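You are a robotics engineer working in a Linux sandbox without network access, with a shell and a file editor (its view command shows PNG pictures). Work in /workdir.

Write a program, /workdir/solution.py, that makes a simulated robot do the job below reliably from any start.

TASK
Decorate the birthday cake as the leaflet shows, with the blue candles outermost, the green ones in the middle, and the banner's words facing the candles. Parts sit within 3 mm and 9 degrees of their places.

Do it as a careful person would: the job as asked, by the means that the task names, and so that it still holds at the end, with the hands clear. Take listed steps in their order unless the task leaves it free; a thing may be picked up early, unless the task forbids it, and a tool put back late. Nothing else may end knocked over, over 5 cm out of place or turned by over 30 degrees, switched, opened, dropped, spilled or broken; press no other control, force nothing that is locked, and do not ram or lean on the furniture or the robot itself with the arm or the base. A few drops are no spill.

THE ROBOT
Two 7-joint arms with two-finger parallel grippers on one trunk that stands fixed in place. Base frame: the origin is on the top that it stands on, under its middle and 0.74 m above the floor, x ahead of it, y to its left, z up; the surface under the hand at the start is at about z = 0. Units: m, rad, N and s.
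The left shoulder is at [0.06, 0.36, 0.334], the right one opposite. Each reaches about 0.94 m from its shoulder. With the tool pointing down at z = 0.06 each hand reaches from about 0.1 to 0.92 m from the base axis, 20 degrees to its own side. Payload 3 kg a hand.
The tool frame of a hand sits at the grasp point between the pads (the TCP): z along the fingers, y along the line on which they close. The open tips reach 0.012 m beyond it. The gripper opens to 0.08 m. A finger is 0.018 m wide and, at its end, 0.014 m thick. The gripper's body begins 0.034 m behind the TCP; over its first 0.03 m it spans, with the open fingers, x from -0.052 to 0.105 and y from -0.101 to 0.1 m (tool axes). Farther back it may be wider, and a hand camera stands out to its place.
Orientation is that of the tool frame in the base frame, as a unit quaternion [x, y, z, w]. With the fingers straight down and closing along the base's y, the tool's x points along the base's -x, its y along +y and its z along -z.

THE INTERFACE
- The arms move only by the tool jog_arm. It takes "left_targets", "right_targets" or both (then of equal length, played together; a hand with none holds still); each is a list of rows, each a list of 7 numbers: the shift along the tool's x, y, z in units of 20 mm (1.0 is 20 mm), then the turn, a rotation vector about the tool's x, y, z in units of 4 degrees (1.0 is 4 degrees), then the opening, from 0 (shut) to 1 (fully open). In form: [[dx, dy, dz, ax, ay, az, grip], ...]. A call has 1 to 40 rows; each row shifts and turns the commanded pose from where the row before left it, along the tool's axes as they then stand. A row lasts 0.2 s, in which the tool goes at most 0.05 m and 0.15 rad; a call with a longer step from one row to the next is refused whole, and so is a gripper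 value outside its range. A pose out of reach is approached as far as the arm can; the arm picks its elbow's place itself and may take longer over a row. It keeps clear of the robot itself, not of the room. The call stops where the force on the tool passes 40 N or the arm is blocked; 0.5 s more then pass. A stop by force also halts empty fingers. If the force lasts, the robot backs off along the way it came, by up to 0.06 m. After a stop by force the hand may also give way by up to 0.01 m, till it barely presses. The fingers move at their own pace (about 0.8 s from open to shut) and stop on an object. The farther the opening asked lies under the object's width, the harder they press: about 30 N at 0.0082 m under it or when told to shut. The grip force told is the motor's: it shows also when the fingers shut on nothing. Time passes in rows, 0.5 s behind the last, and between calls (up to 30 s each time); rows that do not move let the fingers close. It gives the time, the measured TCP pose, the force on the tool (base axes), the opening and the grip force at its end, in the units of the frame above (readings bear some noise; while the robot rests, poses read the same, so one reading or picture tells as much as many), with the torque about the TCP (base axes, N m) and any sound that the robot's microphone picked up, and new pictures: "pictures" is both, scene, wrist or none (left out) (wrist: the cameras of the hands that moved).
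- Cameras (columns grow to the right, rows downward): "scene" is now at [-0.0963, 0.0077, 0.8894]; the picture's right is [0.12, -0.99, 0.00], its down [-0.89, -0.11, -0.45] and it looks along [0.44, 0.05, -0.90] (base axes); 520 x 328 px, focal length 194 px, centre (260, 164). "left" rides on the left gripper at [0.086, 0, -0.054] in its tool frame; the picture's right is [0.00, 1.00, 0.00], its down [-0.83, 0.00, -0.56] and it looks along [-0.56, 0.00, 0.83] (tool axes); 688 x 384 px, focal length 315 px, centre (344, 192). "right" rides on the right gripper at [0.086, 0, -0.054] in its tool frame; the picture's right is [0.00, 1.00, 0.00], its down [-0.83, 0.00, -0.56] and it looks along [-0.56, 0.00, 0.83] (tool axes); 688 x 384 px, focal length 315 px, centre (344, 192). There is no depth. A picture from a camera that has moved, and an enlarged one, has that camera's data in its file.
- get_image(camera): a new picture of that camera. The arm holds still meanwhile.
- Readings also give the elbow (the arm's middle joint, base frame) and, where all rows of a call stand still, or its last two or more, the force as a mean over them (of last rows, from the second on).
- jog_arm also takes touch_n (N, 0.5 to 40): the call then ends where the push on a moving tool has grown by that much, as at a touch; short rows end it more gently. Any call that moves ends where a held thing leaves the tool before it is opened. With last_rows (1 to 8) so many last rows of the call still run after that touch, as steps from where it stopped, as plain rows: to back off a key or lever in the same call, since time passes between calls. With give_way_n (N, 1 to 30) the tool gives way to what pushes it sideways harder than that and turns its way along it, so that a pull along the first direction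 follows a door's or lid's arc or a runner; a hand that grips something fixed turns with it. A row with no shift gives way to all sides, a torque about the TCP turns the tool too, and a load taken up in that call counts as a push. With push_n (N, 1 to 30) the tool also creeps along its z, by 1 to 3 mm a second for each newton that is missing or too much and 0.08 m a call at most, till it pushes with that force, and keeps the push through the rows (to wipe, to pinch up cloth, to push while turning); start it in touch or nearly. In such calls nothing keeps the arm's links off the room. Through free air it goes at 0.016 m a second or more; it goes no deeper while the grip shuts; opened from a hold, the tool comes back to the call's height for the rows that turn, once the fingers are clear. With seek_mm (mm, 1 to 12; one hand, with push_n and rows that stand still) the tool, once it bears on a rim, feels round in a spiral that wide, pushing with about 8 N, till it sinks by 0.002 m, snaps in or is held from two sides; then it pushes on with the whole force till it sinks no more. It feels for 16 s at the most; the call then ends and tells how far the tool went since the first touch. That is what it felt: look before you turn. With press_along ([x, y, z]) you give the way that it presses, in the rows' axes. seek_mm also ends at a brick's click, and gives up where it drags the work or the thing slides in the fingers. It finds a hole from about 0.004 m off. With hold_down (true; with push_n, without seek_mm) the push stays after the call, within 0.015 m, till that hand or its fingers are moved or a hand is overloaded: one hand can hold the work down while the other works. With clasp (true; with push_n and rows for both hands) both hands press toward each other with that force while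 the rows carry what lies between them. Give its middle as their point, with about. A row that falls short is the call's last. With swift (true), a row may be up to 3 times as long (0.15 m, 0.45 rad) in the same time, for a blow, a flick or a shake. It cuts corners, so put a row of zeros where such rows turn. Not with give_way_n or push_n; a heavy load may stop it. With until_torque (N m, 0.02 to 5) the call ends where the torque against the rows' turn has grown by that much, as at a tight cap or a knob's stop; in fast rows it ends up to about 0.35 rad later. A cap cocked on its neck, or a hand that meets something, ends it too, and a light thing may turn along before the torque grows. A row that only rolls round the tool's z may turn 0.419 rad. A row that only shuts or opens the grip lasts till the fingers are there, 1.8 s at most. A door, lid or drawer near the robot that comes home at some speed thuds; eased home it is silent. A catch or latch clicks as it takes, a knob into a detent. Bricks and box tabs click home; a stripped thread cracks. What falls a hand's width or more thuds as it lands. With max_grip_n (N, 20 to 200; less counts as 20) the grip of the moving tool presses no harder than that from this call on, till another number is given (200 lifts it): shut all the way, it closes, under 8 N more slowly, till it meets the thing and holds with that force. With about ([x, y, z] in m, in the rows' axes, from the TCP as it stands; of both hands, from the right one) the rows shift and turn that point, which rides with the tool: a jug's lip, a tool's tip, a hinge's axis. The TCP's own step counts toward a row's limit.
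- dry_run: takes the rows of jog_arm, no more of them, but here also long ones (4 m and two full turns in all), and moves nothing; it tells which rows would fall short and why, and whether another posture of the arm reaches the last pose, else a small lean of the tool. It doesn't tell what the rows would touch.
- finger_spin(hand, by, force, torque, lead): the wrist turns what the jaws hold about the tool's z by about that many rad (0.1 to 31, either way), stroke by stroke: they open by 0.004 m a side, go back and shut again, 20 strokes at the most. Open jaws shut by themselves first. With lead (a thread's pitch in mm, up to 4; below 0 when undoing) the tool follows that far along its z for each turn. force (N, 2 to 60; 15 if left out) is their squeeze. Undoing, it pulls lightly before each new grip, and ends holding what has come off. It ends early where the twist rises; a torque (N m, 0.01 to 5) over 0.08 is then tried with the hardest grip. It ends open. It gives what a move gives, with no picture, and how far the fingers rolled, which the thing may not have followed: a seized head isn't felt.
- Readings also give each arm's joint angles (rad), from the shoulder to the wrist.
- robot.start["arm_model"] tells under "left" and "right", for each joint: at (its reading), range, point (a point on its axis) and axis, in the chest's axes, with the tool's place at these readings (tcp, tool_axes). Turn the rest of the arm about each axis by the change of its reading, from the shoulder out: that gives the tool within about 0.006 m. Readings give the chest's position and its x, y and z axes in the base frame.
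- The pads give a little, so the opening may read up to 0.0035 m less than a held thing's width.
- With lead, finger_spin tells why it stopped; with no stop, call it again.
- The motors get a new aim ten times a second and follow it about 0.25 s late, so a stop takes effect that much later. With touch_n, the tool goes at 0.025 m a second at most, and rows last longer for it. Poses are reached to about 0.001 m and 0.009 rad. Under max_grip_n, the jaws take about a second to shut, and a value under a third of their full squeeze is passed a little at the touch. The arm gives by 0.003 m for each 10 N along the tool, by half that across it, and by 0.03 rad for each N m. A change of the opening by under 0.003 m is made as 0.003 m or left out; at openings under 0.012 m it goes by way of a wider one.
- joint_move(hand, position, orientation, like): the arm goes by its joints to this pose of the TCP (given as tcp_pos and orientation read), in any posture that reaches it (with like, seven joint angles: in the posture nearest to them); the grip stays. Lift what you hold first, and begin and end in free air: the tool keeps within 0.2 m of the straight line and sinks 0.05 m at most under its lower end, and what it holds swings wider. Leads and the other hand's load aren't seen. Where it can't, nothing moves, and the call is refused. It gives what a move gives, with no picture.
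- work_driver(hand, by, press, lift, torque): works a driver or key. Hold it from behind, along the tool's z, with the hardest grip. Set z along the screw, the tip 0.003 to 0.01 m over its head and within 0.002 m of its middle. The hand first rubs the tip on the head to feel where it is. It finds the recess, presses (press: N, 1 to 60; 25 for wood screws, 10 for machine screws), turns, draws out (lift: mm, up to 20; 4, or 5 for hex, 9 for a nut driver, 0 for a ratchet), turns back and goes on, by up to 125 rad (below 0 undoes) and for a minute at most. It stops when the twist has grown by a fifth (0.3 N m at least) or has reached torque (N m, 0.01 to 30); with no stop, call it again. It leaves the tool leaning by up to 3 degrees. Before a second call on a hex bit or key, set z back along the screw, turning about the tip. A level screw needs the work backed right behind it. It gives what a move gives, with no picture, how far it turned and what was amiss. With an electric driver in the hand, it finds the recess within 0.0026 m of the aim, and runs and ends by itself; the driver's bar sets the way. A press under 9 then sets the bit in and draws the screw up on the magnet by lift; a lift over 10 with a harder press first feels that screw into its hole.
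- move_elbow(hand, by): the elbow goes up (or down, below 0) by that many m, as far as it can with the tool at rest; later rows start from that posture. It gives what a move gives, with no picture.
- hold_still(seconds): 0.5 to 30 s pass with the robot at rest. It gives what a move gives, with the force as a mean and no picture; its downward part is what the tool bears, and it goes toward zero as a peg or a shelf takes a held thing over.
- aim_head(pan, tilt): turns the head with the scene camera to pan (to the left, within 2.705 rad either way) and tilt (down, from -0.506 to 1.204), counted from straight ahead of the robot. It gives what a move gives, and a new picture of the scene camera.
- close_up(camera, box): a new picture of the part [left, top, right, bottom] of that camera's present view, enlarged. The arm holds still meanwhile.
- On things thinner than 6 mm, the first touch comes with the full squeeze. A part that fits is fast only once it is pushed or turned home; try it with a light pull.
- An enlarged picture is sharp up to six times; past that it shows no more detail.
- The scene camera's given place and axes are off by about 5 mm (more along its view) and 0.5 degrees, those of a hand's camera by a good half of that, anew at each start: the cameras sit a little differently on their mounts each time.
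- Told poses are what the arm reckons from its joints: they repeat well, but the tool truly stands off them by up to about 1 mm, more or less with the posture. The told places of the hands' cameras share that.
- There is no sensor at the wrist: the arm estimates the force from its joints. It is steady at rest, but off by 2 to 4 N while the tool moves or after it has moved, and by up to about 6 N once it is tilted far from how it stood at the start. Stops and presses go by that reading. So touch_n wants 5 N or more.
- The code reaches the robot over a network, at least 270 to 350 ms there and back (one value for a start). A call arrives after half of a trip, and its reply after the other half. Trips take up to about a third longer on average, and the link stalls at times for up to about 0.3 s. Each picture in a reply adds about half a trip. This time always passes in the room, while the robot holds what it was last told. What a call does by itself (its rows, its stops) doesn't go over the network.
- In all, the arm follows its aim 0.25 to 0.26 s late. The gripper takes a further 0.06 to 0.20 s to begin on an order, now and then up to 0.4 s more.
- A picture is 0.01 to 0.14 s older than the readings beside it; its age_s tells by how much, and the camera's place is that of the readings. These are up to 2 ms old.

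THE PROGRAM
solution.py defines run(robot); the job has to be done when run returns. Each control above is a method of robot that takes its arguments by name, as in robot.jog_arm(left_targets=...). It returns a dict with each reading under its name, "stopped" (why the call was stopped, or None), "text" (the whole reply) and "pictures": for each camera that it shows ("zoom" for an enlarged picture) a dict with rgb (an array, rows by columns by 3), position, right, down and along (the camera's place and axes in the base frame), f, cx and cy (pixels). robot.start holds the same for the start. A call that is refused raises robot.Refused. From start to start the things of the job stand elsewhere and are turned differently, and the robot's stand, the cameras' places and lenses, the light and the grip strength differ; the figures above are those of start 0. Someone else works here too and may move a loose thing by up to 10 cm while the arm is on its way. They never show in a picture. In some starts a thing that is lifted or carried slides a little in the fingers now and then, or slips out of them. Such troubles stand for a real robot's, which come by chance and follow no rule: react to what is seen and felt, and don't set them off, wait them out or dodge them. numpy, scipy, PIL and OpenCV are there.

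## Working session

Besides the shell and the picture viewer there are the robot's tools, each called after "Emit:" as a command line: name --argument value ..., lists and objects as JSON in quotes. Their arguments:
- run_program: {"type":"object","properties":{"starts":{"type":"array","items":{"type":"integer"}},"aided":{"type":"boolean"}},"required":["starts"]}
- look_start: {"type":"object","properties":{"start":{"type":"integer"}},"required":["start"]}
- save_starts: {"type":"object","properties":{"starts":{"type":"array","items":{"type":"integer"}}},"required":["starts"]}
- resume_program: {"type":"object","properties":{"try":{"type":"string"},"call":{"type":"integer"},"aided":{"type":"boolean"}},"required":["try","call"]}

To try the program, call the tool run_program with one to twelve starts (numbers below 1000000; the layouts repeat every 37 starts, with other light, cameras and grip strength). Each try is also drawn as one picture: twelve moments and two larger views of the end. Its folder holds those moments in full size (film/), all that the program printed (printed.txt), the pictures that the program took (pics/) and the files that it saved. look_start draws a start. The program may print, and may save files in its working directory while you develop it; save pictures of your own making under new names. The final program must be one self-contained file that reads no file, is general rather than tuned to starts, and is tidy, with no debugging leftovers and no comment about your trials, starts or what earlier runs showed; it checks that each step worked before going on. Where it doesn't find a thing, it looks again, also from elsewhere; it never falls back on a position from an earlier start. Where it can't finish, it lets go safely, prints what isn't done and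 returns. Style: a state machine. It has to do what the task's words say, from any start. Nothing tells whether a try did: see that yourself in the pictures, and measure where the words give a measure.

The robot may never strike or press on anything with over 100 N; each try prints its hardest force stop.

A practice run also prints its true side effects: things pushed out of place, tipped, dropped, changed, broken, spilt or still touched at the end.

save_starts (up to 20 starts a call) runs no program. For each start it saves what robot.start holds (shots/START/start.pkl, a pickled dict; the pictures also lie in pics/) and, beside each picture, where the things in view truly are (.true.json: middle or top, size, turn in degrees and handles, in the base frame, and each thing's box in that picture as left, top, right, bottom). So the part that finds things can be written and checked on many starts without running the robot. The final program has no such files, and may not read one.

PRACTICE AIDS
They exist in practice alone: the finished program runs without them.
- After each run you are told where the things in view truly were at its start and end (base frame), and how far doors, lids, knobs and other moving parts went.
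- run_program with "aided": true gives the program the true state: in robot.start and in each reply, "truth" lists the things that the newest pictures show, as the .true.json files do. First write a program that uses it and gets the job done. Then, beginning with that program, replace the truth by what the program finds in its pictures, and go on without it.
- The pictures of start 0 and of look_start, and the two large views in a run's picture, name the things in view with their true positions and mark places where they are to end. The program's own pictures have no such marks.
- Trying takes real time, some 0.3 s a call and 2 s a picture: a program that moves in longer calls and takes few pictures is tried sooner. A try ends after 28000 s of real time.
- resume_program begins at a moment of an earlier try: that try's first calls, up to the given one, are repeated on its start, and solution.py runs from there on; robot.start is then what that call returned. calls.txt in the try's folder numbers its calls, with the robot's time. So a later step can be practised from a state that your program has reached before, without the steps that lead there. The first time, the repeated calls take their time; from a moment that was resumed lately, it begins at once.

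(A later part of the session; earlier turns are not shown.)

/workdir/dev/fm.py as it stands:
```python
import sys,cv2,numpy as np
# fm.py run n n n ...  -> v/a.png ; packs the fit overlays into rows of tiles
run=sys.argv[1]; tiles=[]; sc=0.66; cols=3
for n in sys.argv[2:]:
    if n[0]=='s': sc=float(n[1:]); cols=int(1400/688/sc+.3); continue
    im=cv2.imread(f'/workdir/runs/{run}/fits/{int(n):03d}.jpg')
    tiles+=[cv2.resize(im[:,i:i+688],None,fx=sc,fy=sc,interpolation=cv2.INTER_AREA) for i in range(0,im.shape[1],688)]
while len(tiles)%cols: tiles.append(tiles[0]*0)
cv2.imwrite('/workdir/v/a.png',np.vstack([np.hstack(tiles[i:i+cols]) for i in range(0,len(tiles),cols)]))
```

```bash
cd /workdir; cat src/g_table.py
```

```text
# ---------------------------------------------------------------- what is known of the table

MAST = (-0.1, 0.0, 0.11, 1.0)
ARM_BASES = [Thing(ARM_BASE_SHAPE, Pose(shoulder * (1, 1, 0))) for shoulder in SHOULDER.values()]


@dataclass(eq=False)
class Part(Thing):
    kind: Kind
    colour: str
    base: Thing = None  # the stand or the cake that it stands in
    views: list = field(default_factory=list)  # of it, as it lies loose
    failures: int = 0
    is_stuck: bool = None  # whether it lies where no fingers get at it


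@dataclass(eq=False)
class Seat:
    """A place on the cake, in a hole or on other seats' parts, or else a hole in the stand."""
    kind: Kind
    spot: tuple
    colour: str
    on: tuple = ()
    in_stand: bool = False
    part: Part = None
    failures: int = 0

    @property
    def sink(self):
        return STAND_SINK if self.in_stand else self.kind.sink

    def __str__(self):
        return f"the {self.colour} {self.kind.name} " + ("in the stand" if self.in_stand else f"at {self.spot} mm")


def leaflet_seats():
    roses = [Seat(ROSE, spot, ROSE.colour) for spot in ROSE_SPOTS]
    posts = [Seat(POST, spot, POST.colour) for spot in POST_SPOTS]
    banner = Seat(BANNER, (0, POST_SPOTS[0][1]), BANNER.colour, tuple(posts))
    stars = [Seat(STAR, post.spot, STAR.colour, (post,)) for post in posts]
    holders = [Seat(HOLDER, spot, HOLDER.colour) for spot in CANDLE_SPOTS]
    candles = [Seat(CANDLE, holder.spot, CANDLE_SPOTS[holder.spot], (holder,)) for holder in holders]
    return [*roses, *posts, banner, *stars, *holders, *candles]


def places(xs, ys, step, yaws=(0.0,)):
    return np.stack(grid(np.arange(*xs, step), np.arange(*ys, step), np.asarray(yaws)), -1)


def flat_freedom(thing, shift, spin):
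    return Freedom(thing.pose.p, [shift * EX, shift * EY, 0.5 * MM * UP], [spin * UP])


def part_freedom(kind, pose, shift, rise, tilt, spin=None, pivot=None):
    """Shifts over the table and upward, tilts of the axis and, unless the part is round, turns about it."""
    turns = [tilt * pose.x, tilt * pose.y] + ([] if kind.is_round else [(spin or tilt) * pose.z])
    pivot = pose.at(*kind.shape.centroid) if pivot is None else pivot
    return Freedom(pivot, [shift * EX, shift * EY, rise * UP], turns)


def mouths_of(marks):
    return np.array([mark.pose.at(0, 0, mark.shape.corners[:, 2].max(initial=0)) for mark in marks])


def colour_share(thing, colour, view):
    """How much of a thing's visible body shows the colour."""
    inside = [solid.middle + share * (solid.corners - solid.middle) for share in (0.15, 0.3, 0.45, 0.6, 0.75)
              for solid in thing.shape.solids if solid.hull.volume > 200 * MM ** 3]
    points = thing.pose.to_world(np.concatenate(inside))
    pixels = view.project(points[view.without(thing).shows(points)])
    return view.sample(view.mask("grey" if colour == "white" else colour), pixels).mean() if len(pixels) else 0.0


def wall_distance(views, outward, distances, line):
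    """At which of the distances the dark table meets a light wall along the line, and how clearly."""
    lines, total, count = distances[:, None, None] * outward + line, 0, 10
    for view in views:
        seen = view.contains(view.project(lines), 4)
        wall, table = (view.sample(view.mask("light"), view.project(lines + by * outward)) for by in (0.008, -0.008))
        total, count = total + (np.clip((wall - table) / 0.25, -1, 1) * seen).sum(1), count + seen.sum(1)
    return distances[np.argmax(total / count)], np.max(total / count)


def clusters(points, area, least_area):
    """The middles of the thickest heaps of points, each of which stands for an area."""
    while len(points):
        some = points[::len(points) // 300 + 1]
        near = norm(some[:, None] - points) < 0.014
        heap = points[near[near.sum(1).argmax()]]
        if len(heap) * area < least_area:
            return
        yield heap.mean(0)
        points = points[norm(points - heap.mean(0)) > 0.022]


class Table:
    def __init__(self, rng):
        self.rng = rng
        self.cake = self.stand = None
        self.boards, self.leaflets, self.clutter, self.parts = [], [], [], []
        self.seats = leaflet_seats()
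        self.back_wall, self.right_wall = 0.69, -0.52

    @property
    def blocks(self):
        return [thing for thing in (self.stand, *self.boards, *self.clutter) if thing]

    @property
    def loose_parts(self):
        return [part for part in self.parts if not part.base]

    def space(self, without=()):
        space = Space(np.array([-0.5, self.right_wall, 0]), np.array([self.back_wall, 1.3, 1.4]), [MAST])
        for base in ARM_BASES:
            space.drums.append((*base.pose.p[:2], 0.08, 0.14))
            space.boxes.append((base.pose, np.array([-0.16, -0.098, 0]), np.array([0.025, 0.098, 0.025])))
        if not (self.cake and self.stand and self.leaflets):
            for x, top in ((0.4, 0.28), (0.1, 0.2)):
                space.boxes.append((Pose(), np.array([x, -2, 0]), np.array([1, 2, top])))
            return space
        space.drums += [(*self.cake.pose.p[:2], 0.101, CAKE_TOP), (*self.cake.pose.p[:2], 0.111, 0.023),
                        (*self.cake.pose.p[:2], DRUM_RADIUS + MM, 0.013)]
        space.boxes += [(thing.pose, thing.shape.corners.min(0), thing.shape.corners.max(0)) for thing in self.blocks]
        for leaflet in self.leaflets:
            slope = leaflet.pose @ Pose(-0.096 * EX, turn(EY, 36 * DEG))
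            space.boxes.append((slope, np.array([-0.008, -0.217, -0.006]), np.array([0.25, 0.217, 0.335])))
        space.balls = np.concatenate([moved_balls(self.cake.pose, BEADS), moved_balls(self.stand.pose, PEGS)] + [
            moved_balls(part.pose, part.shape.balls) for part in self.parts if part not in without])
        return space

    def screens(self, without=()):
        things = [self.cake, *self.blocks, *self.leaflets, *ARM_BASES, *self.parts]
        beads = [Balls(moved_balls(self.cake.pose, BEADS))] if self.cake else []
        return [thing for thing in things if thing and thing not in without] + beads

    def ground(self, points):
        """The height of what a part would lie on."""
        height = np.where(norm(points[..., :2] - self.cake.pose.p[:2]) < 0.098, CAKE_TOP, 0.0)
        for board in (self.stand, *self.boards):
            size = board.shape.corners.max(0)
            height = np.where((np.abs(board.pose.to_local(points)[..., :2]) < size[:2]).all(-1), size[2], height)
        return height

    def is_on_cake(self, part):
        return norm(part.middle[:2] - self.cake.pose.p[:2]) < 0.1

    def on_table(self, points):
        return box_distance(points, np.array([0.03, self.right_wall, -1]), np.array([self.back_wall, 1.0, 1])) < 0

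    def shift(self, thing, pose):
        """Notes a new pose of the cake or the stand; what stands in it goes along."""
        motion = pose @ thing.pose.inverse()
        for moved in [thing] + [part for part in self.parts if part.base is thing]:
            moved.pose = motion @ moved.pose

    def marks(self, seat):
        """What the seat's part goes into or onto."""
        mouth = Pose((*MM * np.array(seat.spot), STAND_TOP if seat.in_stand else CAKE_TOP))
        return [under.part for under in seat.on] or [Thing(Shape(hole(seat.kind)), self.base_of(seat).pose @ mouth)]

    def base_of(self, seat):
        return self.stand if seat.in_stand else self.cake

    def home_of(self, part):
        """The seat in the stand that a part stands in."""
        return Seat(part.kind, tuple(self.stand.pose.inverse().at(*part.pose.p)[:2] / MM), part.colour, in_stand=True)

    def seat_pose(self, seat, marks):
        mouths = mouths_of(marks)
        axis = unit(np.mean([mark.pose.z for mark in marks], axis=0) + 0.3 * UP)
        along = mouths[1] - mouths[0] if len(marks) > 1 else self.cake.pose.x
        across = unit(np.cross(axis, along * (1, 1, 0)))
        axes = np.stack([np.cross(across, axis), across, axis], -1)
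        return Pose(mouths.mean(0) - (seat.kind.mouth + seat.sink) * axis, axes)

    def is_home(self, seat, marks, pose):
        """Whether a part that stands in the seat at this pose is far enough in, upright and turned the right way."""
        home = self.seat_pose(seat, marks)
        angle = angle_between(pose.z, UP) if seat.kind.is_round else (home @ seat.kind.spins).gap_to(pose)[1].min()
        return (pose.p - home.p) @ home.z < 3.3 * MM and angle < 8 * DEG

    def stacked_on(self, seats):
        return [seat.part for seat in self.seats if seat.part and any(under in seats for under in seat.on)]

    def spare_parts(self, kind, colour):
        seated = [seat.part for seat in self.seats]
        return [part for part in self.parts if (part.kind, part.colour) == (kind, colour) and part not in seated]

    def missing(self):
        """The kinds and colours of which fewer parts are known than the cake needs."""
        wanted = [(seat.kind, seat.colour) for seat in self.seats if not seat.part]
        return [sort for sort in dict.fromkeys(wanted) if len(self.spare_parts(*sort)) < wanted.count(sort)]

    # ------------------------------------------------------------ the large things

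    def has_moved(self, thing, view):
        """Whether the view ought to show the cake or a board well, but does not show it in its place."""
        pattern = RING_PATTERN if thing is self.cake else BOARD_PATTERN
        view = view.without(thing, *(screen for screen in view.screens if isinstance(screen, Balls)))
        on, off = (view.shows(thing.pose.to_world(side), 3 * MM) for side in (pattern.on, pattern.off))
        seen = on & off
        if seen.sum() < 14:
            return False
        shown = Pattern(pattern.colour, pattern.on[seen], pattern.off[seen])
        here = np.array([[*thing.pose.p[:2], thing.pose.yaw]])
        return shown.matches([view], here, self.rng, spread=(0.002, 0.002, 0.01))[0][1] < 0.25

    def find_cake(self, views):
        (pose, score), = RING_PATTERN.matches(views, places((0.12, 0.65), (-0.7, 0.7), 0.007), self.rng,
                                              spread=(0.004, 0.004, 0))
        return pose.p if score > 0.4 else None

    def fit_cake(self, centre, views):
        """Finds how the cake is turned, from its open holes and from the parts that stand in the others."""
        solids = []
        for seat in self.seats:
            if seat.part:
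                pose = self.cake.pose.inverse() @ seat.part.pose
                solids += [Solid(pose.to_world(s.corners) / MM, 0.5) for s in seat.part.shape.solids]
            elif not seat.on:
                solids.append(Solid(hole(seat.kind, seat.spot).corners / MM + CAKE_TOP / MM * UP, 0.3))
        freedom = Freedom(centre, [2.5 * MM * EX, 2.5 * MM * EY], [5 * DEG * UP])
        seeds = [(Pose(centre, turn(UP, yaw)), freedom) for yaw in circle(30)]
        fit = best_fits(Shape(*solids), seeds, views, self.rng, 4)[0]
        if fit.quality < (0.3 if self.cake else GOOD_FIT):
            return False
        if self.cake:
            self.shift(self.cake, fit.pose)
        self.cake = self.cake or Thing(CAKE_SHAPE, fit.pose)
        return True

    def find_boards(self, views):
        """Tells the wooden boards apart: the stand has the banner on it, a bare one is low, others may be high."""
        found = BOARD_PATTERN.matches(views, places((0.12, 0.65), (-0.8, 1.05), 0.016, DEG * np.arange(0, 90, 10)),
                                      self.rng, 4)
        turned = [pose @ Pose(R=turn(UP, circle(4))) for pose, score in found if score > 0.35]
        if not turned:
            return
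        poses = join(turned)
        if self.stand:
            distance, angle = poses.gap_to(self.stand.pose)
            if distance.min() < 0.13:
                self.shift(self.stand, poses[np.argmin(distance + 0.01 * angle)])
        elif (banners := BANNER_PATTERN.scores(poses, views)).max() > 0.06:
            self.stand = Thing(STAND_SHAPE, poses[banners.argmax()])
            self.parts += [Part(kind.shape, self.stand.pose @ Pose(MM * np.array(at)), kind, kind.colour, self.stand)
                           for kind, at in STOCK]
        if self.stand:
            self.refit_board(self.stand, views)
            boards = [self.other_board(poses, views) for poses in turned if norm(poses.p[0] - self.stand.pose.p) > 0.12]
            unseen = [old for old in self.boards if all(norm(old.pose.p - new.pose.p) > 0.12 for new in boards)]
            self.boards = boards + unseen

    def other_board(self, poses, views):
        top = poses[0].to_world(places((-0.07, 0.071), (-0.07, 0.071), 0.005) + 0.03 * UP)
        wood = [view.sample(view.mask("wood"), view.project(top[view.shows(top)])) for view in views]
        if np.concatenate(wood).mean() < 0.93:
            return Thing(RACK_SHAPE, poses[0])
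        seeds = [(poses[i], flat_freedom(Thing(BOARD_SHAPE, poses[i]), 3 * MM, 2 * DEG)) for i in (0, 1)]
        return Thing(BOARD_SHAPE, best_fits(BOARD_SHAPE, seeds, views, self.rng)[0].pose)

    def refit_board(self, board, views):
        views = [view.without(board) for view in views]
        fit = fit_pose(board.shape, board.pose, flat_freedom(board, 3 * MM, 1.5 * DEG), views, self.rng)
        if fit.quality > 0.45 and sum(fit.seen) > 150:
            self.shift(board, Pose(fit.pose.p * (1, 1, 0), fit.pose.R))

    def find_leaflets(self, views):
        found = LEAFLET_PATTERN.matches(views, places((0.5, 0.75), (-0.5, 1.25), 0.008, DEG * np.arange(-12, 13, 3)),
                                        self.rng, 2, (0.005, 0.005, 0.02), apart=0.43)
        self.leaflets = [Thing(LEAFLET_SHAPE, pose) for pose, score in found if score > 0.25]

    def find_walls(self, views):
        back, score = wall_distance(views, EX, np.arange(0.6, 0.86, 0.002), np.arange(-0.5, 1, 0.01)[:, None] * EY)
        if score > 0.22:
            self.back_wall = back - 0.012
        right, score = wall_distance(views, -EY, np.arange(0.45, 1.1, 0.002), np.arange(0.05, 0.65, 0.01)[:, None] * EX)
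        self.right_wall = 0.012 - right if score > 0.5 else min(self.stand.pose.p[1] - 0.25, self.right_wall)

    def find_clutter(self, views):
        """Flat things of other kits, known by their brown colour."""
        self.clutter = []
        for view in views:
            pixels = np.argwhere(cv2.morphologyEx(view.mask("brown"), cv2.MORPH_OPEN, np.ones((2, 2))))[:, ::-1]
            points = view.on_level(pixels, 0.01)
            points = points[self.on_table(points) & in_sight(view.in_way + self.screens(), points, view.pose.p, 0.006)]
            cells = np.zeros((200, 400), np.uint8)
            cells[tuple((points[:, :2] / 0.005 + (0, 200)).astype(int).clip(0, (199, 399)).T)] = 1
            count, labels = cv2.connectedComponents(cv2.dilate(cells, np.ones((5, 5))))
            for label in range(1, count):
                spots = (np.argwhere(cells & (labels == label)) + (0.5, -199.5)) * 0.005
                (x, y), size, yaw = cv2.minAreaRect(np.float32(spots))
                if len(spots) > 40:
                    half = np.array(size) / 2 / MM + 6
                    self.clutter.append(Thing(Shape(block((*-half, 0), (*half, 35))), flat_pose(x, y, yaw * DEG)))

    def read_candle_colours(self, view):
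        """Shares out the colours that are still needed among the candles in the stand."""
        candles = [part for part in self.parts if part.kind is CANDLE and part.base is self.stand]
        colours = [seat.colour for seat in self.seats if seat.kind is CANDLE]
        shares = [{colour: colour_share(part, colour, view) for colour in set(colours)} for part in candles]
        best = max(permutations(colours, len(candles)), key=lambda order: sum(map(dict.get, shares, order)))
        for part, colour in zip(candles, best):
            part.colour = colour

    # ------------------------------------------------------------ loose parts

    def stray_spots(self, view, colour):
        """Where the view shows the colour on the table with no known thing to account for it."""
        step = int(view.f / FOCAL_LENGTH + 0.3)
        pixels = step * np.argwhere(view.mask(colour)[::step, ::step])[:, ::-1]
        screens = view.in_way + self.screens()
        for level in (0.0, *{board.shape.corners[:, 2].max() for board in (self.stand, *self.boards)}, CAKE_TOP):
            points = view.on_level(pixels, level + 0.005)
            points = points[(self.ground(points) == level) & self.on_table(points)]
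            points = points[in_sight(screens, points, view.pose.p, 0.004)]
            if len(points) and level < 0.1:
                area = (step / view.scale_at(points.mean(0))) ** 2
                yield from clusters(points, area, 60 * MM * MM)

    def grounded(self, shape, pose, view):
        """The pose, moved along the line of sight till the shape rests on what is under it."""
        centre = pose.at(*shape.centroid)
        height = centre[2] - pose.to_world(shape.corners)[:, 2].min() + self.ground(centre[None])[0]
        return pose.shifted(view.on_level(view.project(centre), height) - centre)

    def loose_freedom(self, kind, pose, shift, tilt):
        """A part next to an edge may lean on it, and so lie higher."""
        around = pose.at(*kind.shape.centroid) + 0.016 * heading(circle(12))
        return part_freedom(kind, pose, shift, 5 * MM if np.ptp(self.ground(around)) else 0.6 * MM, tilt)

    def fit_loose(self, kind, spot, views, rivals=()):
        """The likeliest fit out of all ways in which a part can lie at a spot that the first view showed."""
        level, fits = self.ground(spot[None])[0], list(rivals)
        for tilt in kind.rests:
            rest, seeds = turn(EX, tilt * DEG), []
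            height = level - ((kind.shape.corners - kind.shape.centroid) @ rest.T)[:, 2].min()
            centre = views[0].on_level(views[0].project(spot), height)
            for axes in turn(UP, circle(4 + int(14 * abs(np.sin(tilt * DEG))))) @ rest:
                pose = Pose(centre - axes @ kind.shape.centroid, axes)
                seeds.append((pose, self.loose_freedom(kind, pose, 0.15 * kind.shape.radius, 7 * DEG)))
            fits += best_fits(kind.shape, seeds, views, self.rng, 2)
        return max(fits, key=lambda fit: fit.evidence - kind.oddness(fit.pose))


class Search:
    """The places on the table that no picture has shown yet, when parts are thought to lie round a middle."""

    def __init__(self, table, middle):
        self.middle, self.looks = middle * (1, 1, 0), 0
        spots = places((0.04, table.back_wall), (table.right_wall, 0.85), 0.015) + 0.008 * UP
        spots[:, 2] += table.ground(spots)
        self.spots = spots[table.space(table.parts).distance(spots) > 0.004]

    def note(self, view):
        self.spots = self.spots[~view.shows(self.spots, 0.003)]

    def next_points(self):
        """Takes out the likeliest patch of places; None when no likely ones are left."""
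        weights = np.exp(-(norm(self.spots - self.middle) / 0.25) ** 2)
        if weights.sum() < 1:
            return None
        near = norm(self.spots[:, None] - self.spots) < 0.07
        patch = near[np.argmax(near @ weights)]
        points, self.spots = self.spots[patch], self.spots[~patch]
        self.looks += 1
        return points[::len(points) // 10 + 1]
```

```bash
cd /workdir; show(){ awk -v a=$2 -v b=$3 '/^== /{split($3,x,"="); c=x[2]} c>=a && c<=b {print substr($0,1,150)}' runs/026_start$1/log.txt | grep -av "move \|== recover\|TROUBLE\|stay wood\|refit_board\|== choose\|== plan"; }; show 26 125 275 | head -150
```

```text
== check call=127 t=276 real=763 cpu=111 pics=60 seat=the red rose at (-34, 8) mm
  fit#48 fit_seated rose q=0.92 sup=[0.92, 0.92] seen=[91, 97] strain=0.5 d=[ 0.1 -0.  -0.8] rot=0.0 at=[ 344.3 -100.3   85.3] tilt=0.9
    [130] jog left n=3 d=[  0.1   1.4 -50. ] g=38.0 open=38.3 F=[-0.2 -0.8 -1.4] 
the red rose at (-34, 8) mm is in place
  truth [] mine [ 344.3 -100.3   85.3]
== approach call=130 t=279 real=795 cpu=120 pics=62 seat=the red rose at (34, 8) mm
  reach right w=50 lean=107 cost=3.1 at=[476.8  70.9  17.5] z=[0.54, -0.02, -0.84]
    [134] jog right n=1 d=[0. 0. 0.] g=60.0 open=59.5 F=[-0.7  0.8  0. ] 
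  fit#50 measure_part rose q=0.77 sup=[0.75, 0.79] seen=[121, 135] strain=1.6 d=[1.7 0.4 1.2] rot=5.6 at=[474.7  60.6  12.3] tilt=80.6
  fit#51 fit_loose rose q=0.78 sup=[0.76, 0.81] seen=[120, 135] strain=2.1 d=[0. 0. 0.] rot=0.0 at=[474.8  60.6  12.5] tilt=80.1
    [137] jog right n=2 d=[-18.9  -1.6  43.8] g=60.0 open=59.5 F=[-0.6  0.   0.1] 
  fit#52 measure_part rose q=0.80 sup=[0.81, 0.78, 0.81] seen=[126, 122, 131] strain=2.3 d=[-0.7  0.3  2.5] rot=10.4 at=[474.1  60.8  14.4] tilt=90.4
  fit#53 fit_loose rose q=0.79 sup=[0.76, 0.78, 0.82] seen=[121, 118, 136] strain=3.3 d=[0. 0. 0.] rot=0.0 at=[475.3  60.7  12.8] tilt=80.4
no hand gets at the rose
== approach call=138 t=319 real=925 cpu=163 pics=65 seat=the yellow post in the stand
  reach right w=6 lean=22 cost=0.3 at=[ 367.6 -369.9  143. ] z=[-0.31, 0.21, -0.93]
    [141] jog right n=1 d=[0. 0. 0.] g=16.0 open=15.8 F=[ 0.9  1.7 -0.1] 
  fit#55 measure_part post q=0.80 sup=[0.8] seen=[202] strain=1.7 d=[-2.2  1.8 -0.1] rot=0.4 at=[ 365.9 -368.    80.9] tilt=0.4
    [144] jog right n=2 d=[17.5  0.1 46.7] g=16.0 open=15.8 F=[-0.2  0.8  0.2] 
  fit#56 measure_part post q=0.80 sup=[0.8, 0.79] seen=[203, 233] strain=1.2 d=[-1.   1.3 -0.4] rot=0.1 at=[ 364.9 -366.8   80.5] tilt=0.4
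    [146] jog right n=11 d=[-1.1 -0.4 51.2] g=16.0 open=15.8 F=[-0.3  0.4 -0.3] 
    [147] jog right n=1 d=[0. 0. 0.] g=0.0 open=5.4 F=[-0.3  0.5 -0.3] 
    [148] jog right n=8 d=[-30.1  -0.5 -74.1] g=0.0 open=5.4 F=[-0.4  1.6 -0.3] 
== carry call=148 t=361 real=976 cpu=165 pics=68 seat=the yellow post in the stand
  fit#57 measure_held post q=0.77 sup=[0.77] seen=[232] strain=1.0 d=[ 0.6 -0.7  0.4] rot=1.4 at=[ 365.1 -367.8  160.6] tilt=1.3
== rake call=149 t=361 real=1066 cpu=188 pics=69 seat=the yellow post in the stand
    [152] jog right n=36 d=[ 42.5  60.6 100.6] g=0.0 open=5.4 F=[0.9 0.3 0.8] 
    [153] jog right n=2 d=[  3.    8.1 -33.9] g=0.0 open=5.4 F=[-0.6  0.7 -0.6] 
  fit#58 fit_loose rose q=0.82 sup=[0.82] seen=[86] strain=1.0 d=[0. 0. 0.] rot=0.0 at=[474.9 149.8  10.2] tilt=68.1
== carry call=155 t=408 real=1233 cpu=209 pics=71 seat=the yellow post in the stand
  fit#59 measure_held post q=0.81 sup=[0.81] seen=[234] strain=1.2 d=[-1.2  0.7  0.8] rot=2.7 at=[505.3  96.5 106.2] tilt=34.0
== align call=156 t=408 real=1304 cpu=228 pics=72 seat=the yellow post in the stand
  reach right w=6 lean=26 cost=0.1 at=[ 371.1 -370.   145.1] z=[-0.44, 0.03, -0.9]
  fit#60 register hole q=0.93 sup=[0.0, 0.93] seen=[0, 17] strain=0.6 d=[ 0.8  0.7 -0.2] rot=0.0 at=[ 368.8 -369.1   23.9] tilt=0.0
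  fit#61 measure_held post q=0.95 sup=[0.97, 0.91] seen=[52, 28] strain=0.7 d=[-0.3 -0.  -0.2] rot=0.0 at=[ 367.7 -369.9  163.4] tilt=1.1
    [166] jog right n=4 d=[25.3 -0.9 52.6] g=0.0 open=5.4 F=[1.6 0.4 0.2] 
  fit#62 register hole q=0.94 sup=[0.96, 0.92] seen=[17, 17] strain=2.6 d=[ 0.3 -0.1  0. ] rot=0.0 at=[ 369.2 -369.3   23.9] tilt=0.0
  fit#63 measure_held post q=0.94 sup=[0.99, 0.91] seen=[32, 54] strain=1.7 d=[1.1 0.6 1.2] rot=0.0 at=[ 369.6 -367.8  106.3] tilt=0.9
== insert call=168 t=450 real=1389 cpu=231 pics=78 seat=the yellow post in the stand
    [169] jog right n=2 d=[0.5 1.1 4.1] g=0.0 open=5.4 F=[1.3 0.3 0.2] 
    [170] jog right n=1 d=[-0.4 -0.1  0.4] g=0.0 open=5.4 F=[1.3 0.1 0.4] 
    [171] jog right n=1 d=[-0.4 -0.   0.3] g=0.0 open=5.4 F=[ 1.4 -0.2  0.2] 
    [172] jog right n=7 d=[3.5 0.1 5.7] g=0.0 open=5.4 F=[ 1.5 -0.9  0. ] 
    [173] jog right n=5 d=[ 4.4  0.1 10.4] g=0.0 open=5.4 F=[ 0.5  0.2 -0.4] 
    [174] jog right n=1 d=[0. 0. 0.] g=16.0 open=16.4 F=[ 0.5  0.2 -0.4] 
    [175] jog right n=4 d=[ -0.  -0. -50.] g=16.0 open=16.4 F=[ 0.3  0.4 -0.4] 
== check call=175 t=462 real=1407 cpu=231 pics=78 seat=the yellow post in the stand
  fit#64 fit_seated post q=0.76 sup=[0.77, 0.76] seen=[134, 156] strain=2.1 d=[-0.7 -0.4  2.4] rot=0.0 at=[ 368.7 -370.1   83.3] tilt=0.2
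    [178] jog right n=3 d=[-20.7   0.1 -45.5] g=16.0 open=16.4 F=[ 1.1  0.  -0.3] 
the yellow post in the stand is in place
  truth [] mine [ 368.7 -370.1   83.3]
== approach call=178 t=465 real=1446 cpu=244 pics=80 seat=the red rose at (34, 8) mm
  reach right w=50 lean=63 cost=3.0 at=[482.7 149.4  18.9] z=[-0.09, 0.07, -0.99]
    [183] jog right n=1 d=[0. 0. 0.] g=60.0 open=59.8 F=[-0.2 -0.3 -0.6] 
  fit#66 measure_part rose q=0.80 sup=[0.84, 0.77] seen=[101, 85] strain=2.7 d=[-0.1 -1.   2.6] rot=13.0 at=[474.8 148.8  12.7] tilt=81.0
  fit#67 fit_loose rose q=0.84 sup=[0.86, 0.81] seen=[101, 80] strain=2.3 d=[0. 0. 0.] rot=0.0 at=[474.7 148.5  13.2] tilt=83.5
== approach call=185 t=490 real=1481 cpu=251 pics=82 seat=the red rose at (34, 8) mm
  reach right w=4 lean=90 cost=4.9 at=[463.9 148.9  15.3] z=[0.11, 0.01, -0.99]
    [187] jog right n=1 d=[0. 0. 0.] g=16.0 open=16.4 F=[ 1.  -0.2 -0.9] 
  fit#69 measure_part rose q=0.85 sup=[0.82, 0.86, 0.88] seen=[104, 77, 106] strain=1.9 d=[-1.3 -1.2  1.9] rot=8.2 at=[473.4 147.7  14.4] tilt=91.3
  fit#70 fit_loose rose q=0.85 sup=[0.82, 0.86, 0.88] seen=[104, 77, 106] strain=1.9 d=[0. 0. 0.] rot=0.0 at=[473.4 147.7  14.4] tilt=91.3
    [190] jog right n=2 d=[ 1.9  1.3 47.4] g=16.0 open=16.4 F=[ 0.5 -0.2 -0.4] 
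  fit#71 measure_part rose q=0.83 sup=[0.82, 0.8, 0.81, 0.88] seen=[104, 98, 77, 105] strain=1.3 d=[0.  0.1 0.6] rot=0.4 at=[473.2 147.8  14.5] tilt=9
  fit#72 fit_loose rose q=0.83 sup=[0.82, 0.8, 0.81, 0.88] seen=[104, 98, 77, 105] strain=1.3 d=[0. 0. 0.] rot=0.0 at=[473.2 147.8  14.5] tilt=91.7
    [192] jog right n=11 d=[ 0.6  0.5 50.4] g=16.0 open=16.6 F=[0.6 1.2 1.3] stopped in row 11 (right hand): the force on the tool changed by as much 
    [193] jog right n=1 d=[0. 0. 0.] g=22.6 open=22.6 F=[0.6 1.2 0.2] 
    [194] jog right n=3 d=[ -1.   -0.4 -39.6] g=22.6 open=22.6 F=[ 0.8 -0.3 -1.8] 
the right hand did not get hold of the rose
== approach call=194 t=524 real=1550 cpu=270 pics=85 seat=the red rose at (34, 8) mm
  reach right w=4 lean=90 cost=4.6 at=[462.8 147.7  18.1] z=[-0.03, 0.01, -1.0]
    [196] jog right n=1 d=[0. 0. 0.] g=16.0 open=15.5 F=[-0.5  0.8 -0.1] 
  fit#74 measure_part rose q=0.84 sup=[0.8, 0.88] seen=[103, 106] strain=0.7 d=[-0.  -0.3  0.2] rot=0.7 at=[473.2 147.8  14.1] tilt=91.2
  fit#75 fit_loose rose q=0.84 sup=[0.8, 0.88] seen=[103, 106] strain=0.7 d=[0. 0. 0.] rot=0.0 at=[473.2 147.8  14.1] tilt=91.2
    [199] jog right n=2 d=[ 0.9  0.9 50.7] g=16.0 open=15.5 F=[ 0.1 -0.1  0.3] 
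  fit#76 measure_part rose q=0.83 sup=[0.8, 0.81, 0.88] seen=[103, 98, 106] strain=1.3 d=[0.1 0.3 0.5] rot=0.2 at=[473.2 148.1  14.3] tilt=91.1
  fit#77 fit_loose rose q=0.83 sup=[0.8, 0.81, 0.88] seen=[103, 98, 106] strain=1.3 d=[0. 0. 0.] rot=0.0 at=[473.2 148.1  14.3] tilt=91.1
    [201] jog right n=11 d=[-0.1 -0.2 50.4] g=16.0 open=15.6 F=[1.8 0.6 2. ] stopped in row 11 (right hand): the force on the tool changed by as much 
    [202] jog right n=1 d=[0. 0. 0.] g=21.6 open=21.6 F=[1.7 0.4 0.4] 
    [203] jog right n=3 d=[  0.   -0.6 -39.6] g=21.6 open=21.6 F=[ 0.9 -0.3  0.5] 
the right hand did not get hold of the rose
== survey call=203 t=552 real=1600 cpu=282 pics=88 seat=the red rose at (34, 8) mm
  fit#78 fit_cake hole q=0.72 sup=[0.72] seen=[342] strain=0.2 d=[0. 0. 0.] rot=0.0 at=[ 329.4 -135.9   86.1] tilt=0.0
  fit#80 other_board board q=0.95 sup=[0.96, 0.94, 0.95] seen=[543, 747, 759] strain=1.8 d=[0. 0. 0.] rot=0.0 at=[307.7 156.5  15. ] tilt=0.0
== approach call=211 t=567 real=1655 cpu=296 pics=92 seat=the red rose at (34, 8) mm
  reach right w=4 lean=90 cost=4.6 at=[462.7 148.1  17.8] z=[-0.02, 0.01, -1.0]
    [214] jog right n=1 d=[0. 0. 0.] g=16.0 open=15.6 F=[1.6 0.2 0.7] 
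  fit#82 measure_part rose q=0.79 sup=[0.71, 0.86] seen=[106, 105] strain=1.2 d=[ 0.4 -0.3  0.2] rot=1.0 at=[473.6 148.1  14.1] tilt=90.2
  fit#83 fit_loose rose q=0.80 sup=[0.76, 0.85] seen=[108, 101] strain=2.5 d=[0. 0. 0.] rot=0.0 at=[474.6 148.2  13.6] tilt=84.2
    [217] jog right n=2 d=[ 5.9  0.7 52.1] g=16.0 open=15.6 F=[-1.2 -0.1  0.2] 
  fit#84 measure_part rose q=0.76 sup=[0.72, 0.72, 0.83] seen=[106, 101, 104] strain=2.0 d=[-1.5 -0.1  1.7] rot=5.2 at=[473.7 148.2  14.3] tilt=89.3
  fit#85 fit_loose rose q=0.79 sup=[0.76, 0.77, 0.82] seen=[107, 103, 103] strain=3.0 d=[0. 0. 0.] rot=0.0 at=[475.  148.2  14.2] tilt=85.4
    [219] jog right n=10 d=[-1.1  0.2 49.1] g=16.0 open=15.7 F=[0.1 0.9 1.6] stopped in row 10 (right hand): the force on the tool changed by as much 
    [220] jog right n=1 d=[0. 0. 0.] g=21.7 open=21.7 F=[0.3 0.6 0.2] 
    [221] jog right n=3 d=[  1.1   0.3 -36.2] g=21.7 open=21.7 F=[-0.1 -0.2  0.3] 
the right hand did not get hold of the rose
== approach call=221 t=604 real=1730 cpu=319 pics=95 seat=the red rose at (34, 8) mm
  reach left w=70 lean=80 cost=2.9 at=[488.7 150.2  22.6] z=[-0.11, -0.28, -0.95]
    [225] jog left n=1 d=[0. 0. 0.] g=80.0 open=80.0 F=[ 1.6  0.  -1.2] 
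  fit#87 measure_part rose q=0.82 sup=[0.76, 0.88] seen=[124, 105] strain=1.6 d=[-1.8 -1.4  1.4] rot=7.0 at=[473.2 147.7  14.1] tilt=92.0
  fit#88 fit_loose rose q=0.83 sup=[0.79, 0.88] seen=[124, 106] strain=2.1 d=[0. 0. 0.] rot=0.0 at=[473.1 147.7  14.1] tilt=92.1
== approach call=227 t=626 real=1773 cpu=331 pics=97 seat=the red rose at (34, 8) mm
  reach right w=50 lean=90 cost=3.4 at=[478.5 147.5  15.6] z=[-0.04, -0.01, -1.0]
    [231] jog right n=1 d=[0. 0. 0.] g=60.0 open=59.8 F=[ 1.3 -0.4  0.5] 
  fit#90 measure_part rose q=0.84 sup=[0.9, 0.87, 0.78] seen=[103, 106, 124] strain=0.8 d=[-0.2  0.1  0.2] rot=0.6 at=[472.9 147.8  14.3] tilt=92.4
  fit#91 fit_loose rose q=0.84 sup=[0.9, 0.87, 0.78] seen=[103, 106, 124] strain=0.8 d=[0. 0. 0.] rot=0.0 at=[472.9 147.8  14.3] tilt=92.4
    [234] jog right n=2 d=[-0.5 -1.7 50.1] g=60.0 open=59.8 F=[0.  0.2 0.8] 
  fit#92 measure_part rose q=0.84 sup=[0.89, 0.87, 0.85, 0.78] seen=[104, 102, 107, 124] strain=1.5 d=[-0.1  0.2  0.4] rot=0.3 at=[472.8 148.   14.6] 
  fit#93 fit_loose rose q=0.84 sup=[0.89, 0.87, 0.85, 0.78] seen=[104, 102, 107, 124] strain=1.5 d=[0. 0. 0.] rot=0.0 at=[472.8 148.   14.6] tilt=92.5
    [236] jog right n=10 d=[ 0.7 -0.3 49.6] g=60.0 open=59.8 F=[ 0.9 -0.7 -0.1] 
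    [237] jog right n=1 d=[0. 0. 0.] g=0.0 open=40.0 F=[ 0.6 -0.7 -0.2] 
== drag call=237 t=675 real=1854 cpu=349 pics=100 seat=the red rose at (34, 8) mm
    [238] jog right n=24 d=[-94.   23.   -0.1] g=0.0 open=40.0 F=[ 0.7  0.  -0.3] 
    [239] jog right n=1 d=[0. 0. 0.] g=60.0 open=60.0 F=[-0.1  0.2 -0.6] 
    [240] jog right n=6 d=[  0.1   3.6 -79.9] g=60.0 open=60.0 F=[ 0.9  0.  -0.8] 
  fit#94 fit_loose rose q=0.82 sup=[0.82] seen=[122] strain=1.4 d=[0. 0. 0.] rot=0.0 at=[452.6 240.4  17.4] tilt=108.6
== approach call=242 t=691 real=1907 cpu=365 pics=102 seat=the red rose at (34, 8) mm
  reach right w=4 lean=114 cost=3.5 at=[441.4 243.3  24.4] z=[0.08, -0.06, -0.99]
    [244] jog right n=1 d=[0. 0. 0.] g=16.0 open=15.6 F=[ 1.   0.  -0.5] 
  fit#96 measure_part rose q=0.74 sup=[0.71, 0.77] seen=[123, 126] strain=3.2 d=[-0.4  2.  -2.4] rot=15.9 at=[452.2 242.6  14.7] tilt=95.3
  fit#97 fit_loose rose q=0.76 sup=[0.74, 0.77] seen=[121, 125] strain=1.6 d=[0. 0. 0.] rot=0.0 at=[452.3 242.6  14.8] tilt=94.6
== approach call=246 t=706 real=1929 cpu=370 pics=104 seat=the red rose at (34, 8) mm
  reach right w=4 lean=90 cost=3.4 at=[442.9 246.6  18.9] z=[-0.07, 0.04, -1.0]
    [248] jog right n=1 d=[0. 0. 0.] g=16.0 open=15.6 F=[-0.5 -0.3  1.7] 
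  fit#99 measure_part rose q=0.76 sup=[0.77, 0.77, 0.74] seen=[117, 125, 121] strain=0.8 d=[0.1 0.1 0.3] rot=0.3 at=[452.3 242.7  14.9] tilt=94.3
  fit#100 fit_loose rose q=0.76 sup=[0.77, 0.77, 0.74] seen=[117, 125, 121] strain=0.8 d=[0. 0. 0.] rot=0.0 at=[452.3 242.7  14.9] tilt=94.3
    [251] jog right n=2 d=[ 3.7 -0.3 49.4] g=16.0 open=15.6 F=[0.3 0.4 0.3] 
  fit#101 measure_part rose q=0.77 sup=[0.78, 0.77, 0.78, 0.74] seen=[117, 110, 125, 121] strain=1.1 d=[ 0.2 -0.1  0.6] rot=0.1 at=[452.3 242.7  15.1]
  fit#102 fit_loose rose q=0.77 sup=[0.78, 0.77, 0.78, 0.74] seen=[117, 110, 125, 121] strain=1.1 d=[0. 0. 0.] rot=0.0 at=[452.3 242.7  15.1] tilt=94.
    [253] jog right n=11 d=[ 0.2 -0.  50.1] g=16.0 open=15.6 F=[1.  0.3 1.2] stopped in row 11 (right hand): the force on the tool changed by as much 
    [254] jog right n=1 d=[0. 0. 0.] g=21.6 open=21.7 F=[ 0.7  0.1 -0.7] 
    [255] jog right n=3 d=[ -0.1   0.4 -36.9] g=21.6 open=21.7 F=[ 0.7  0.2 -0.8] 
the right hand did not get hold of the rose
== approach call=255 t=739 real=2007 cpu=391 pics=107 seat=the red rose at (34, 8) mm
  reach right w=4 lean=90 cost=4.0 at=[442.9 246.6  19.1] z=[-0.06, 0.04, -1.0]
    [257] jog right n=1 d=[0. 0. 0.] g=16.0 open=15.7 F=[-0.5 -0.2 -0.6] 
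  fit#104 measure_part rose q=0.74 sup=[0.73, 0.74] seen=[117, 121] strain=1.3 d=[0.2 0.9 0.1] rot=1.0 at=[452.4 243.6  14.6] tilt=94.1
  fit#105 fit_loose rose q=0.67 sup=[0.69, 0.66] seen=[122, 119] strain=0.9 d=[0. 0. 0.] rot=0.0 at=[456.6 242.   20.3] tilt=145.8
== approach call=259 t=746 real=2026 cpu=397 pics=109 seat=the red rose at (34, 8) mm
  reach right w=4 lean=114 cost=3.5 at=[452.1 244.1  32.9] z=[-0.45, 0.27, -0.85]
    [261] jog right n=1 d=[0. 0. 0.] g=16.0 open=15.7 F=[0.3 0.1 0.2] 
  fit#107 measure_part rose q=0.66 sup=[0.62, 0.68, 0.68] seen=[126, 119, 122] strain=1.0 d=[ 0.1  0.2 -0.4] rot=0.5 at=[456.8 242.2  20. ] tilt=145.3
  fit#108 fit_loose rose q=0.73 sup=[0.83, 0.66, 0.72] seen=[98, 114, 109] strain=2.5 d=[0. 0. 0.] rot=0.0 at=[454.1 244.2  12.6] tilt=79.2
== approach call=263 t=755 real=2061 cpu=405 pics=111 seat=the red rose at (34, 8) mm
  reach right w=28 lean=45 cost=2.1 at=[468.3 237.1  17.9] z=[-0.5, 0.26, -0.83]
    [265] jog right n=1 d=[0. 0. 0.] g=38.0 open=37.7 F=[0.  0.7 0.3] 
  fit#110 measure_part rose q=0.75 sup=[0.76, 0.74, 0.77] seen=[123, 111, 101] strain=1.5 d=[ 0.2 -0.4  1.1] rot=3.8 at=[453.6 244.1  12.9] tilt=83.1
  fit#111 fit_loose rose q=0.81 sup=[0.84, 0.76, 0.82] seen=[122, 117, 107] strain=1.9 d=[0. 0. 0.] rot=0.0 at=[452.4 244.2  14.7] tilt=93.4
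    [268] jog right n=3 d=[-44.4  -0.3  41.4] g=38.0 open=37.7 F=[ 1.3 -0.2 -0.3] stopped in row 3 (right hand): the arm was blocked; the commanded po
  fit#112 measure_part rose q=0.82 sup=[0.84, 0.83, 0.75, 0.84] seen=[122, 124, 117, 107] strain=0.9 d=[-0.1 -0.   0.4] rot=0.3 at=[452.3 244.2  14.8]
  fit#113 fit_loose rose q=0.82 sup=[0.84, 0.83, 0.75, 0.84] seen=[122, 124, 117, 107] strain=0.9 d=[0. 0. 0.] rot=0.0 at=[452.3 244.2  14.8] tilt=93.
```

```bash
cd /workdir; python dev/fm.py 026_start26 58 77 102 113; show(){ awk -v a=$2 -v b=$3 '/^== /{split($3,x,"="); c=x[2]} c>=a && c<=b {print substr($0,1,150)}' runs/026_start$1/log.txt | grep -av "move \|== recover\|TROUBLE\|stay wood\|refit_board\|== choose\|== plan"; }; show 26 263 290 | sed -n 8,40p
```

```text
  fit#113 fit_loose rose q=0.82 sup=[0.84, 0.83, 0.75, 0.84] seen=[122, 124, 117, 107] strain=0.9 d=[0. 0. 0.] rot=0.0 at=[452.3 244.2  14.8] tilt=93.
    [270] jog right n=12 d=[-7.3 -1.9 54.7] g=38.0 open=37.7 F=[ 1.2  0.7 -0.2] 
    [271] jog right n=1 d=[0. 0. 0.] g=0.0 open=27.4 F=[ 1.4  0.6 -0.3] 
    [272] jog right n=8 d=[ 59.3  -0.2 -53.7] g=0.0 open=27.4 F=[ 1.5  0.8 -0.8] 
== carry call=272 t=797 real=2145 cpu=421 pics=114 seat=the red rose at (34, 8) mm
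  fit#114 measure_held rose q=0.90 sup=[0.9] seen=[106] strain=0.7 d=[-0.  -0.4 -0.2] rot=1.0 at=[452.5 243.9  94.5] tilt=92.2
== align call=273 t=797 real=2148 cpu=421 pics=115 seat=the red rose at (34, 8) mm
  reach right w=28 lean=44 cost=2.2 at=[ 351.7 -170.   104.9] z=[-0.14, 0.68, -0.72]
  fit#115 register hole q=0.84 sup=[0.83, 0.84] seen=[14, 15] strain=0.8 d=[-0.2 -0.4  0.5] rot=0.0 at=[ 350.8 -168.1   86.5] tilt=0.0
  fit#116 measure_held rose q=0.84 sup=[0.88, 0.79] seen=[105, 98] strain=0.7 d=[ 0.3 -0.8  0.4] rot=1.9 at=[ 351.5 -169.4  169.7] tilt=1.6
    [282] jog right n=4 d=[39.3  0.7 40.5] g=0.0 open=27.4 F=[-0.8  1.6  1.5] 
  fit#117 register hole q=0.71 sup=[0.87, 0.6] seen=[11, 15] strain=1.2 d=[0.1 0.2 0. ] rot=0.0 at=[ 350.9 -167.9   86.5] tilt=0.0
  fit#118 measure_held rose q=0.85 sup=[0.87, 0.84] seen=[106, 87] strain=0.6 d=[-0.2  0.7 -0.3] rot=0.0 at=[ 350.6 -166.7  112.2] tilt=0.4
== insert call=284 t=816 real=2218 cpu=424 pics=121 seat=the red rose at (34, 8) mm
    [285] jog right n=1 d=[ 1.9 -0.2  0.1] g=0.0 open=27.4 F=[-1.2  1.6  1. ] 
    [286] jog right n=1 d=[0.1 0.1 0.6] g=0.0 open=27.4 F=[-1.1  1.5  1. ] 
    [287] jog right n=8 d=[4.9 0.2 5.1] g=0.0 open=27.4 F=[-1.2  1.7  2.3] 
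    [288] jog right n=7 d=[10.5  0.3 10.8] g=0.0 open=27.4 F=[-0.5  0.9  1.2] 
    [289] jog right n=1 d=[0. 0. 0.] g=38.0 open=38.3 F=[-0.4  0.8  1.3] 
    [290] jog right n=4 d=[  0.1  -0.2 -50. ] g=38.0 open=38.3 F=[-1.   1.1  0.5] 
== check call=290 t=827 real=2244 cpu=424 pics=121 seat=the red rose at (34, 8) mm
  fit#119 fit_seated rose q=0.79 sup=[0.77, 0.82] seen=[85, 96] strain=0.9 d=[-0.2 -0.4 -0.5] rot=0.0 at=[ 350.9 -168.3   85.7] tilt=1.3
    [293] jog right n=3 d=[-35.8  -0.  -34.9] g=38.0 open=38.3 F=[ 0.   1.2 -0.3] 
the red rose at (34, 8) mm is in place
  truth [] mine [ 350.9 -168.3   85.7]
```

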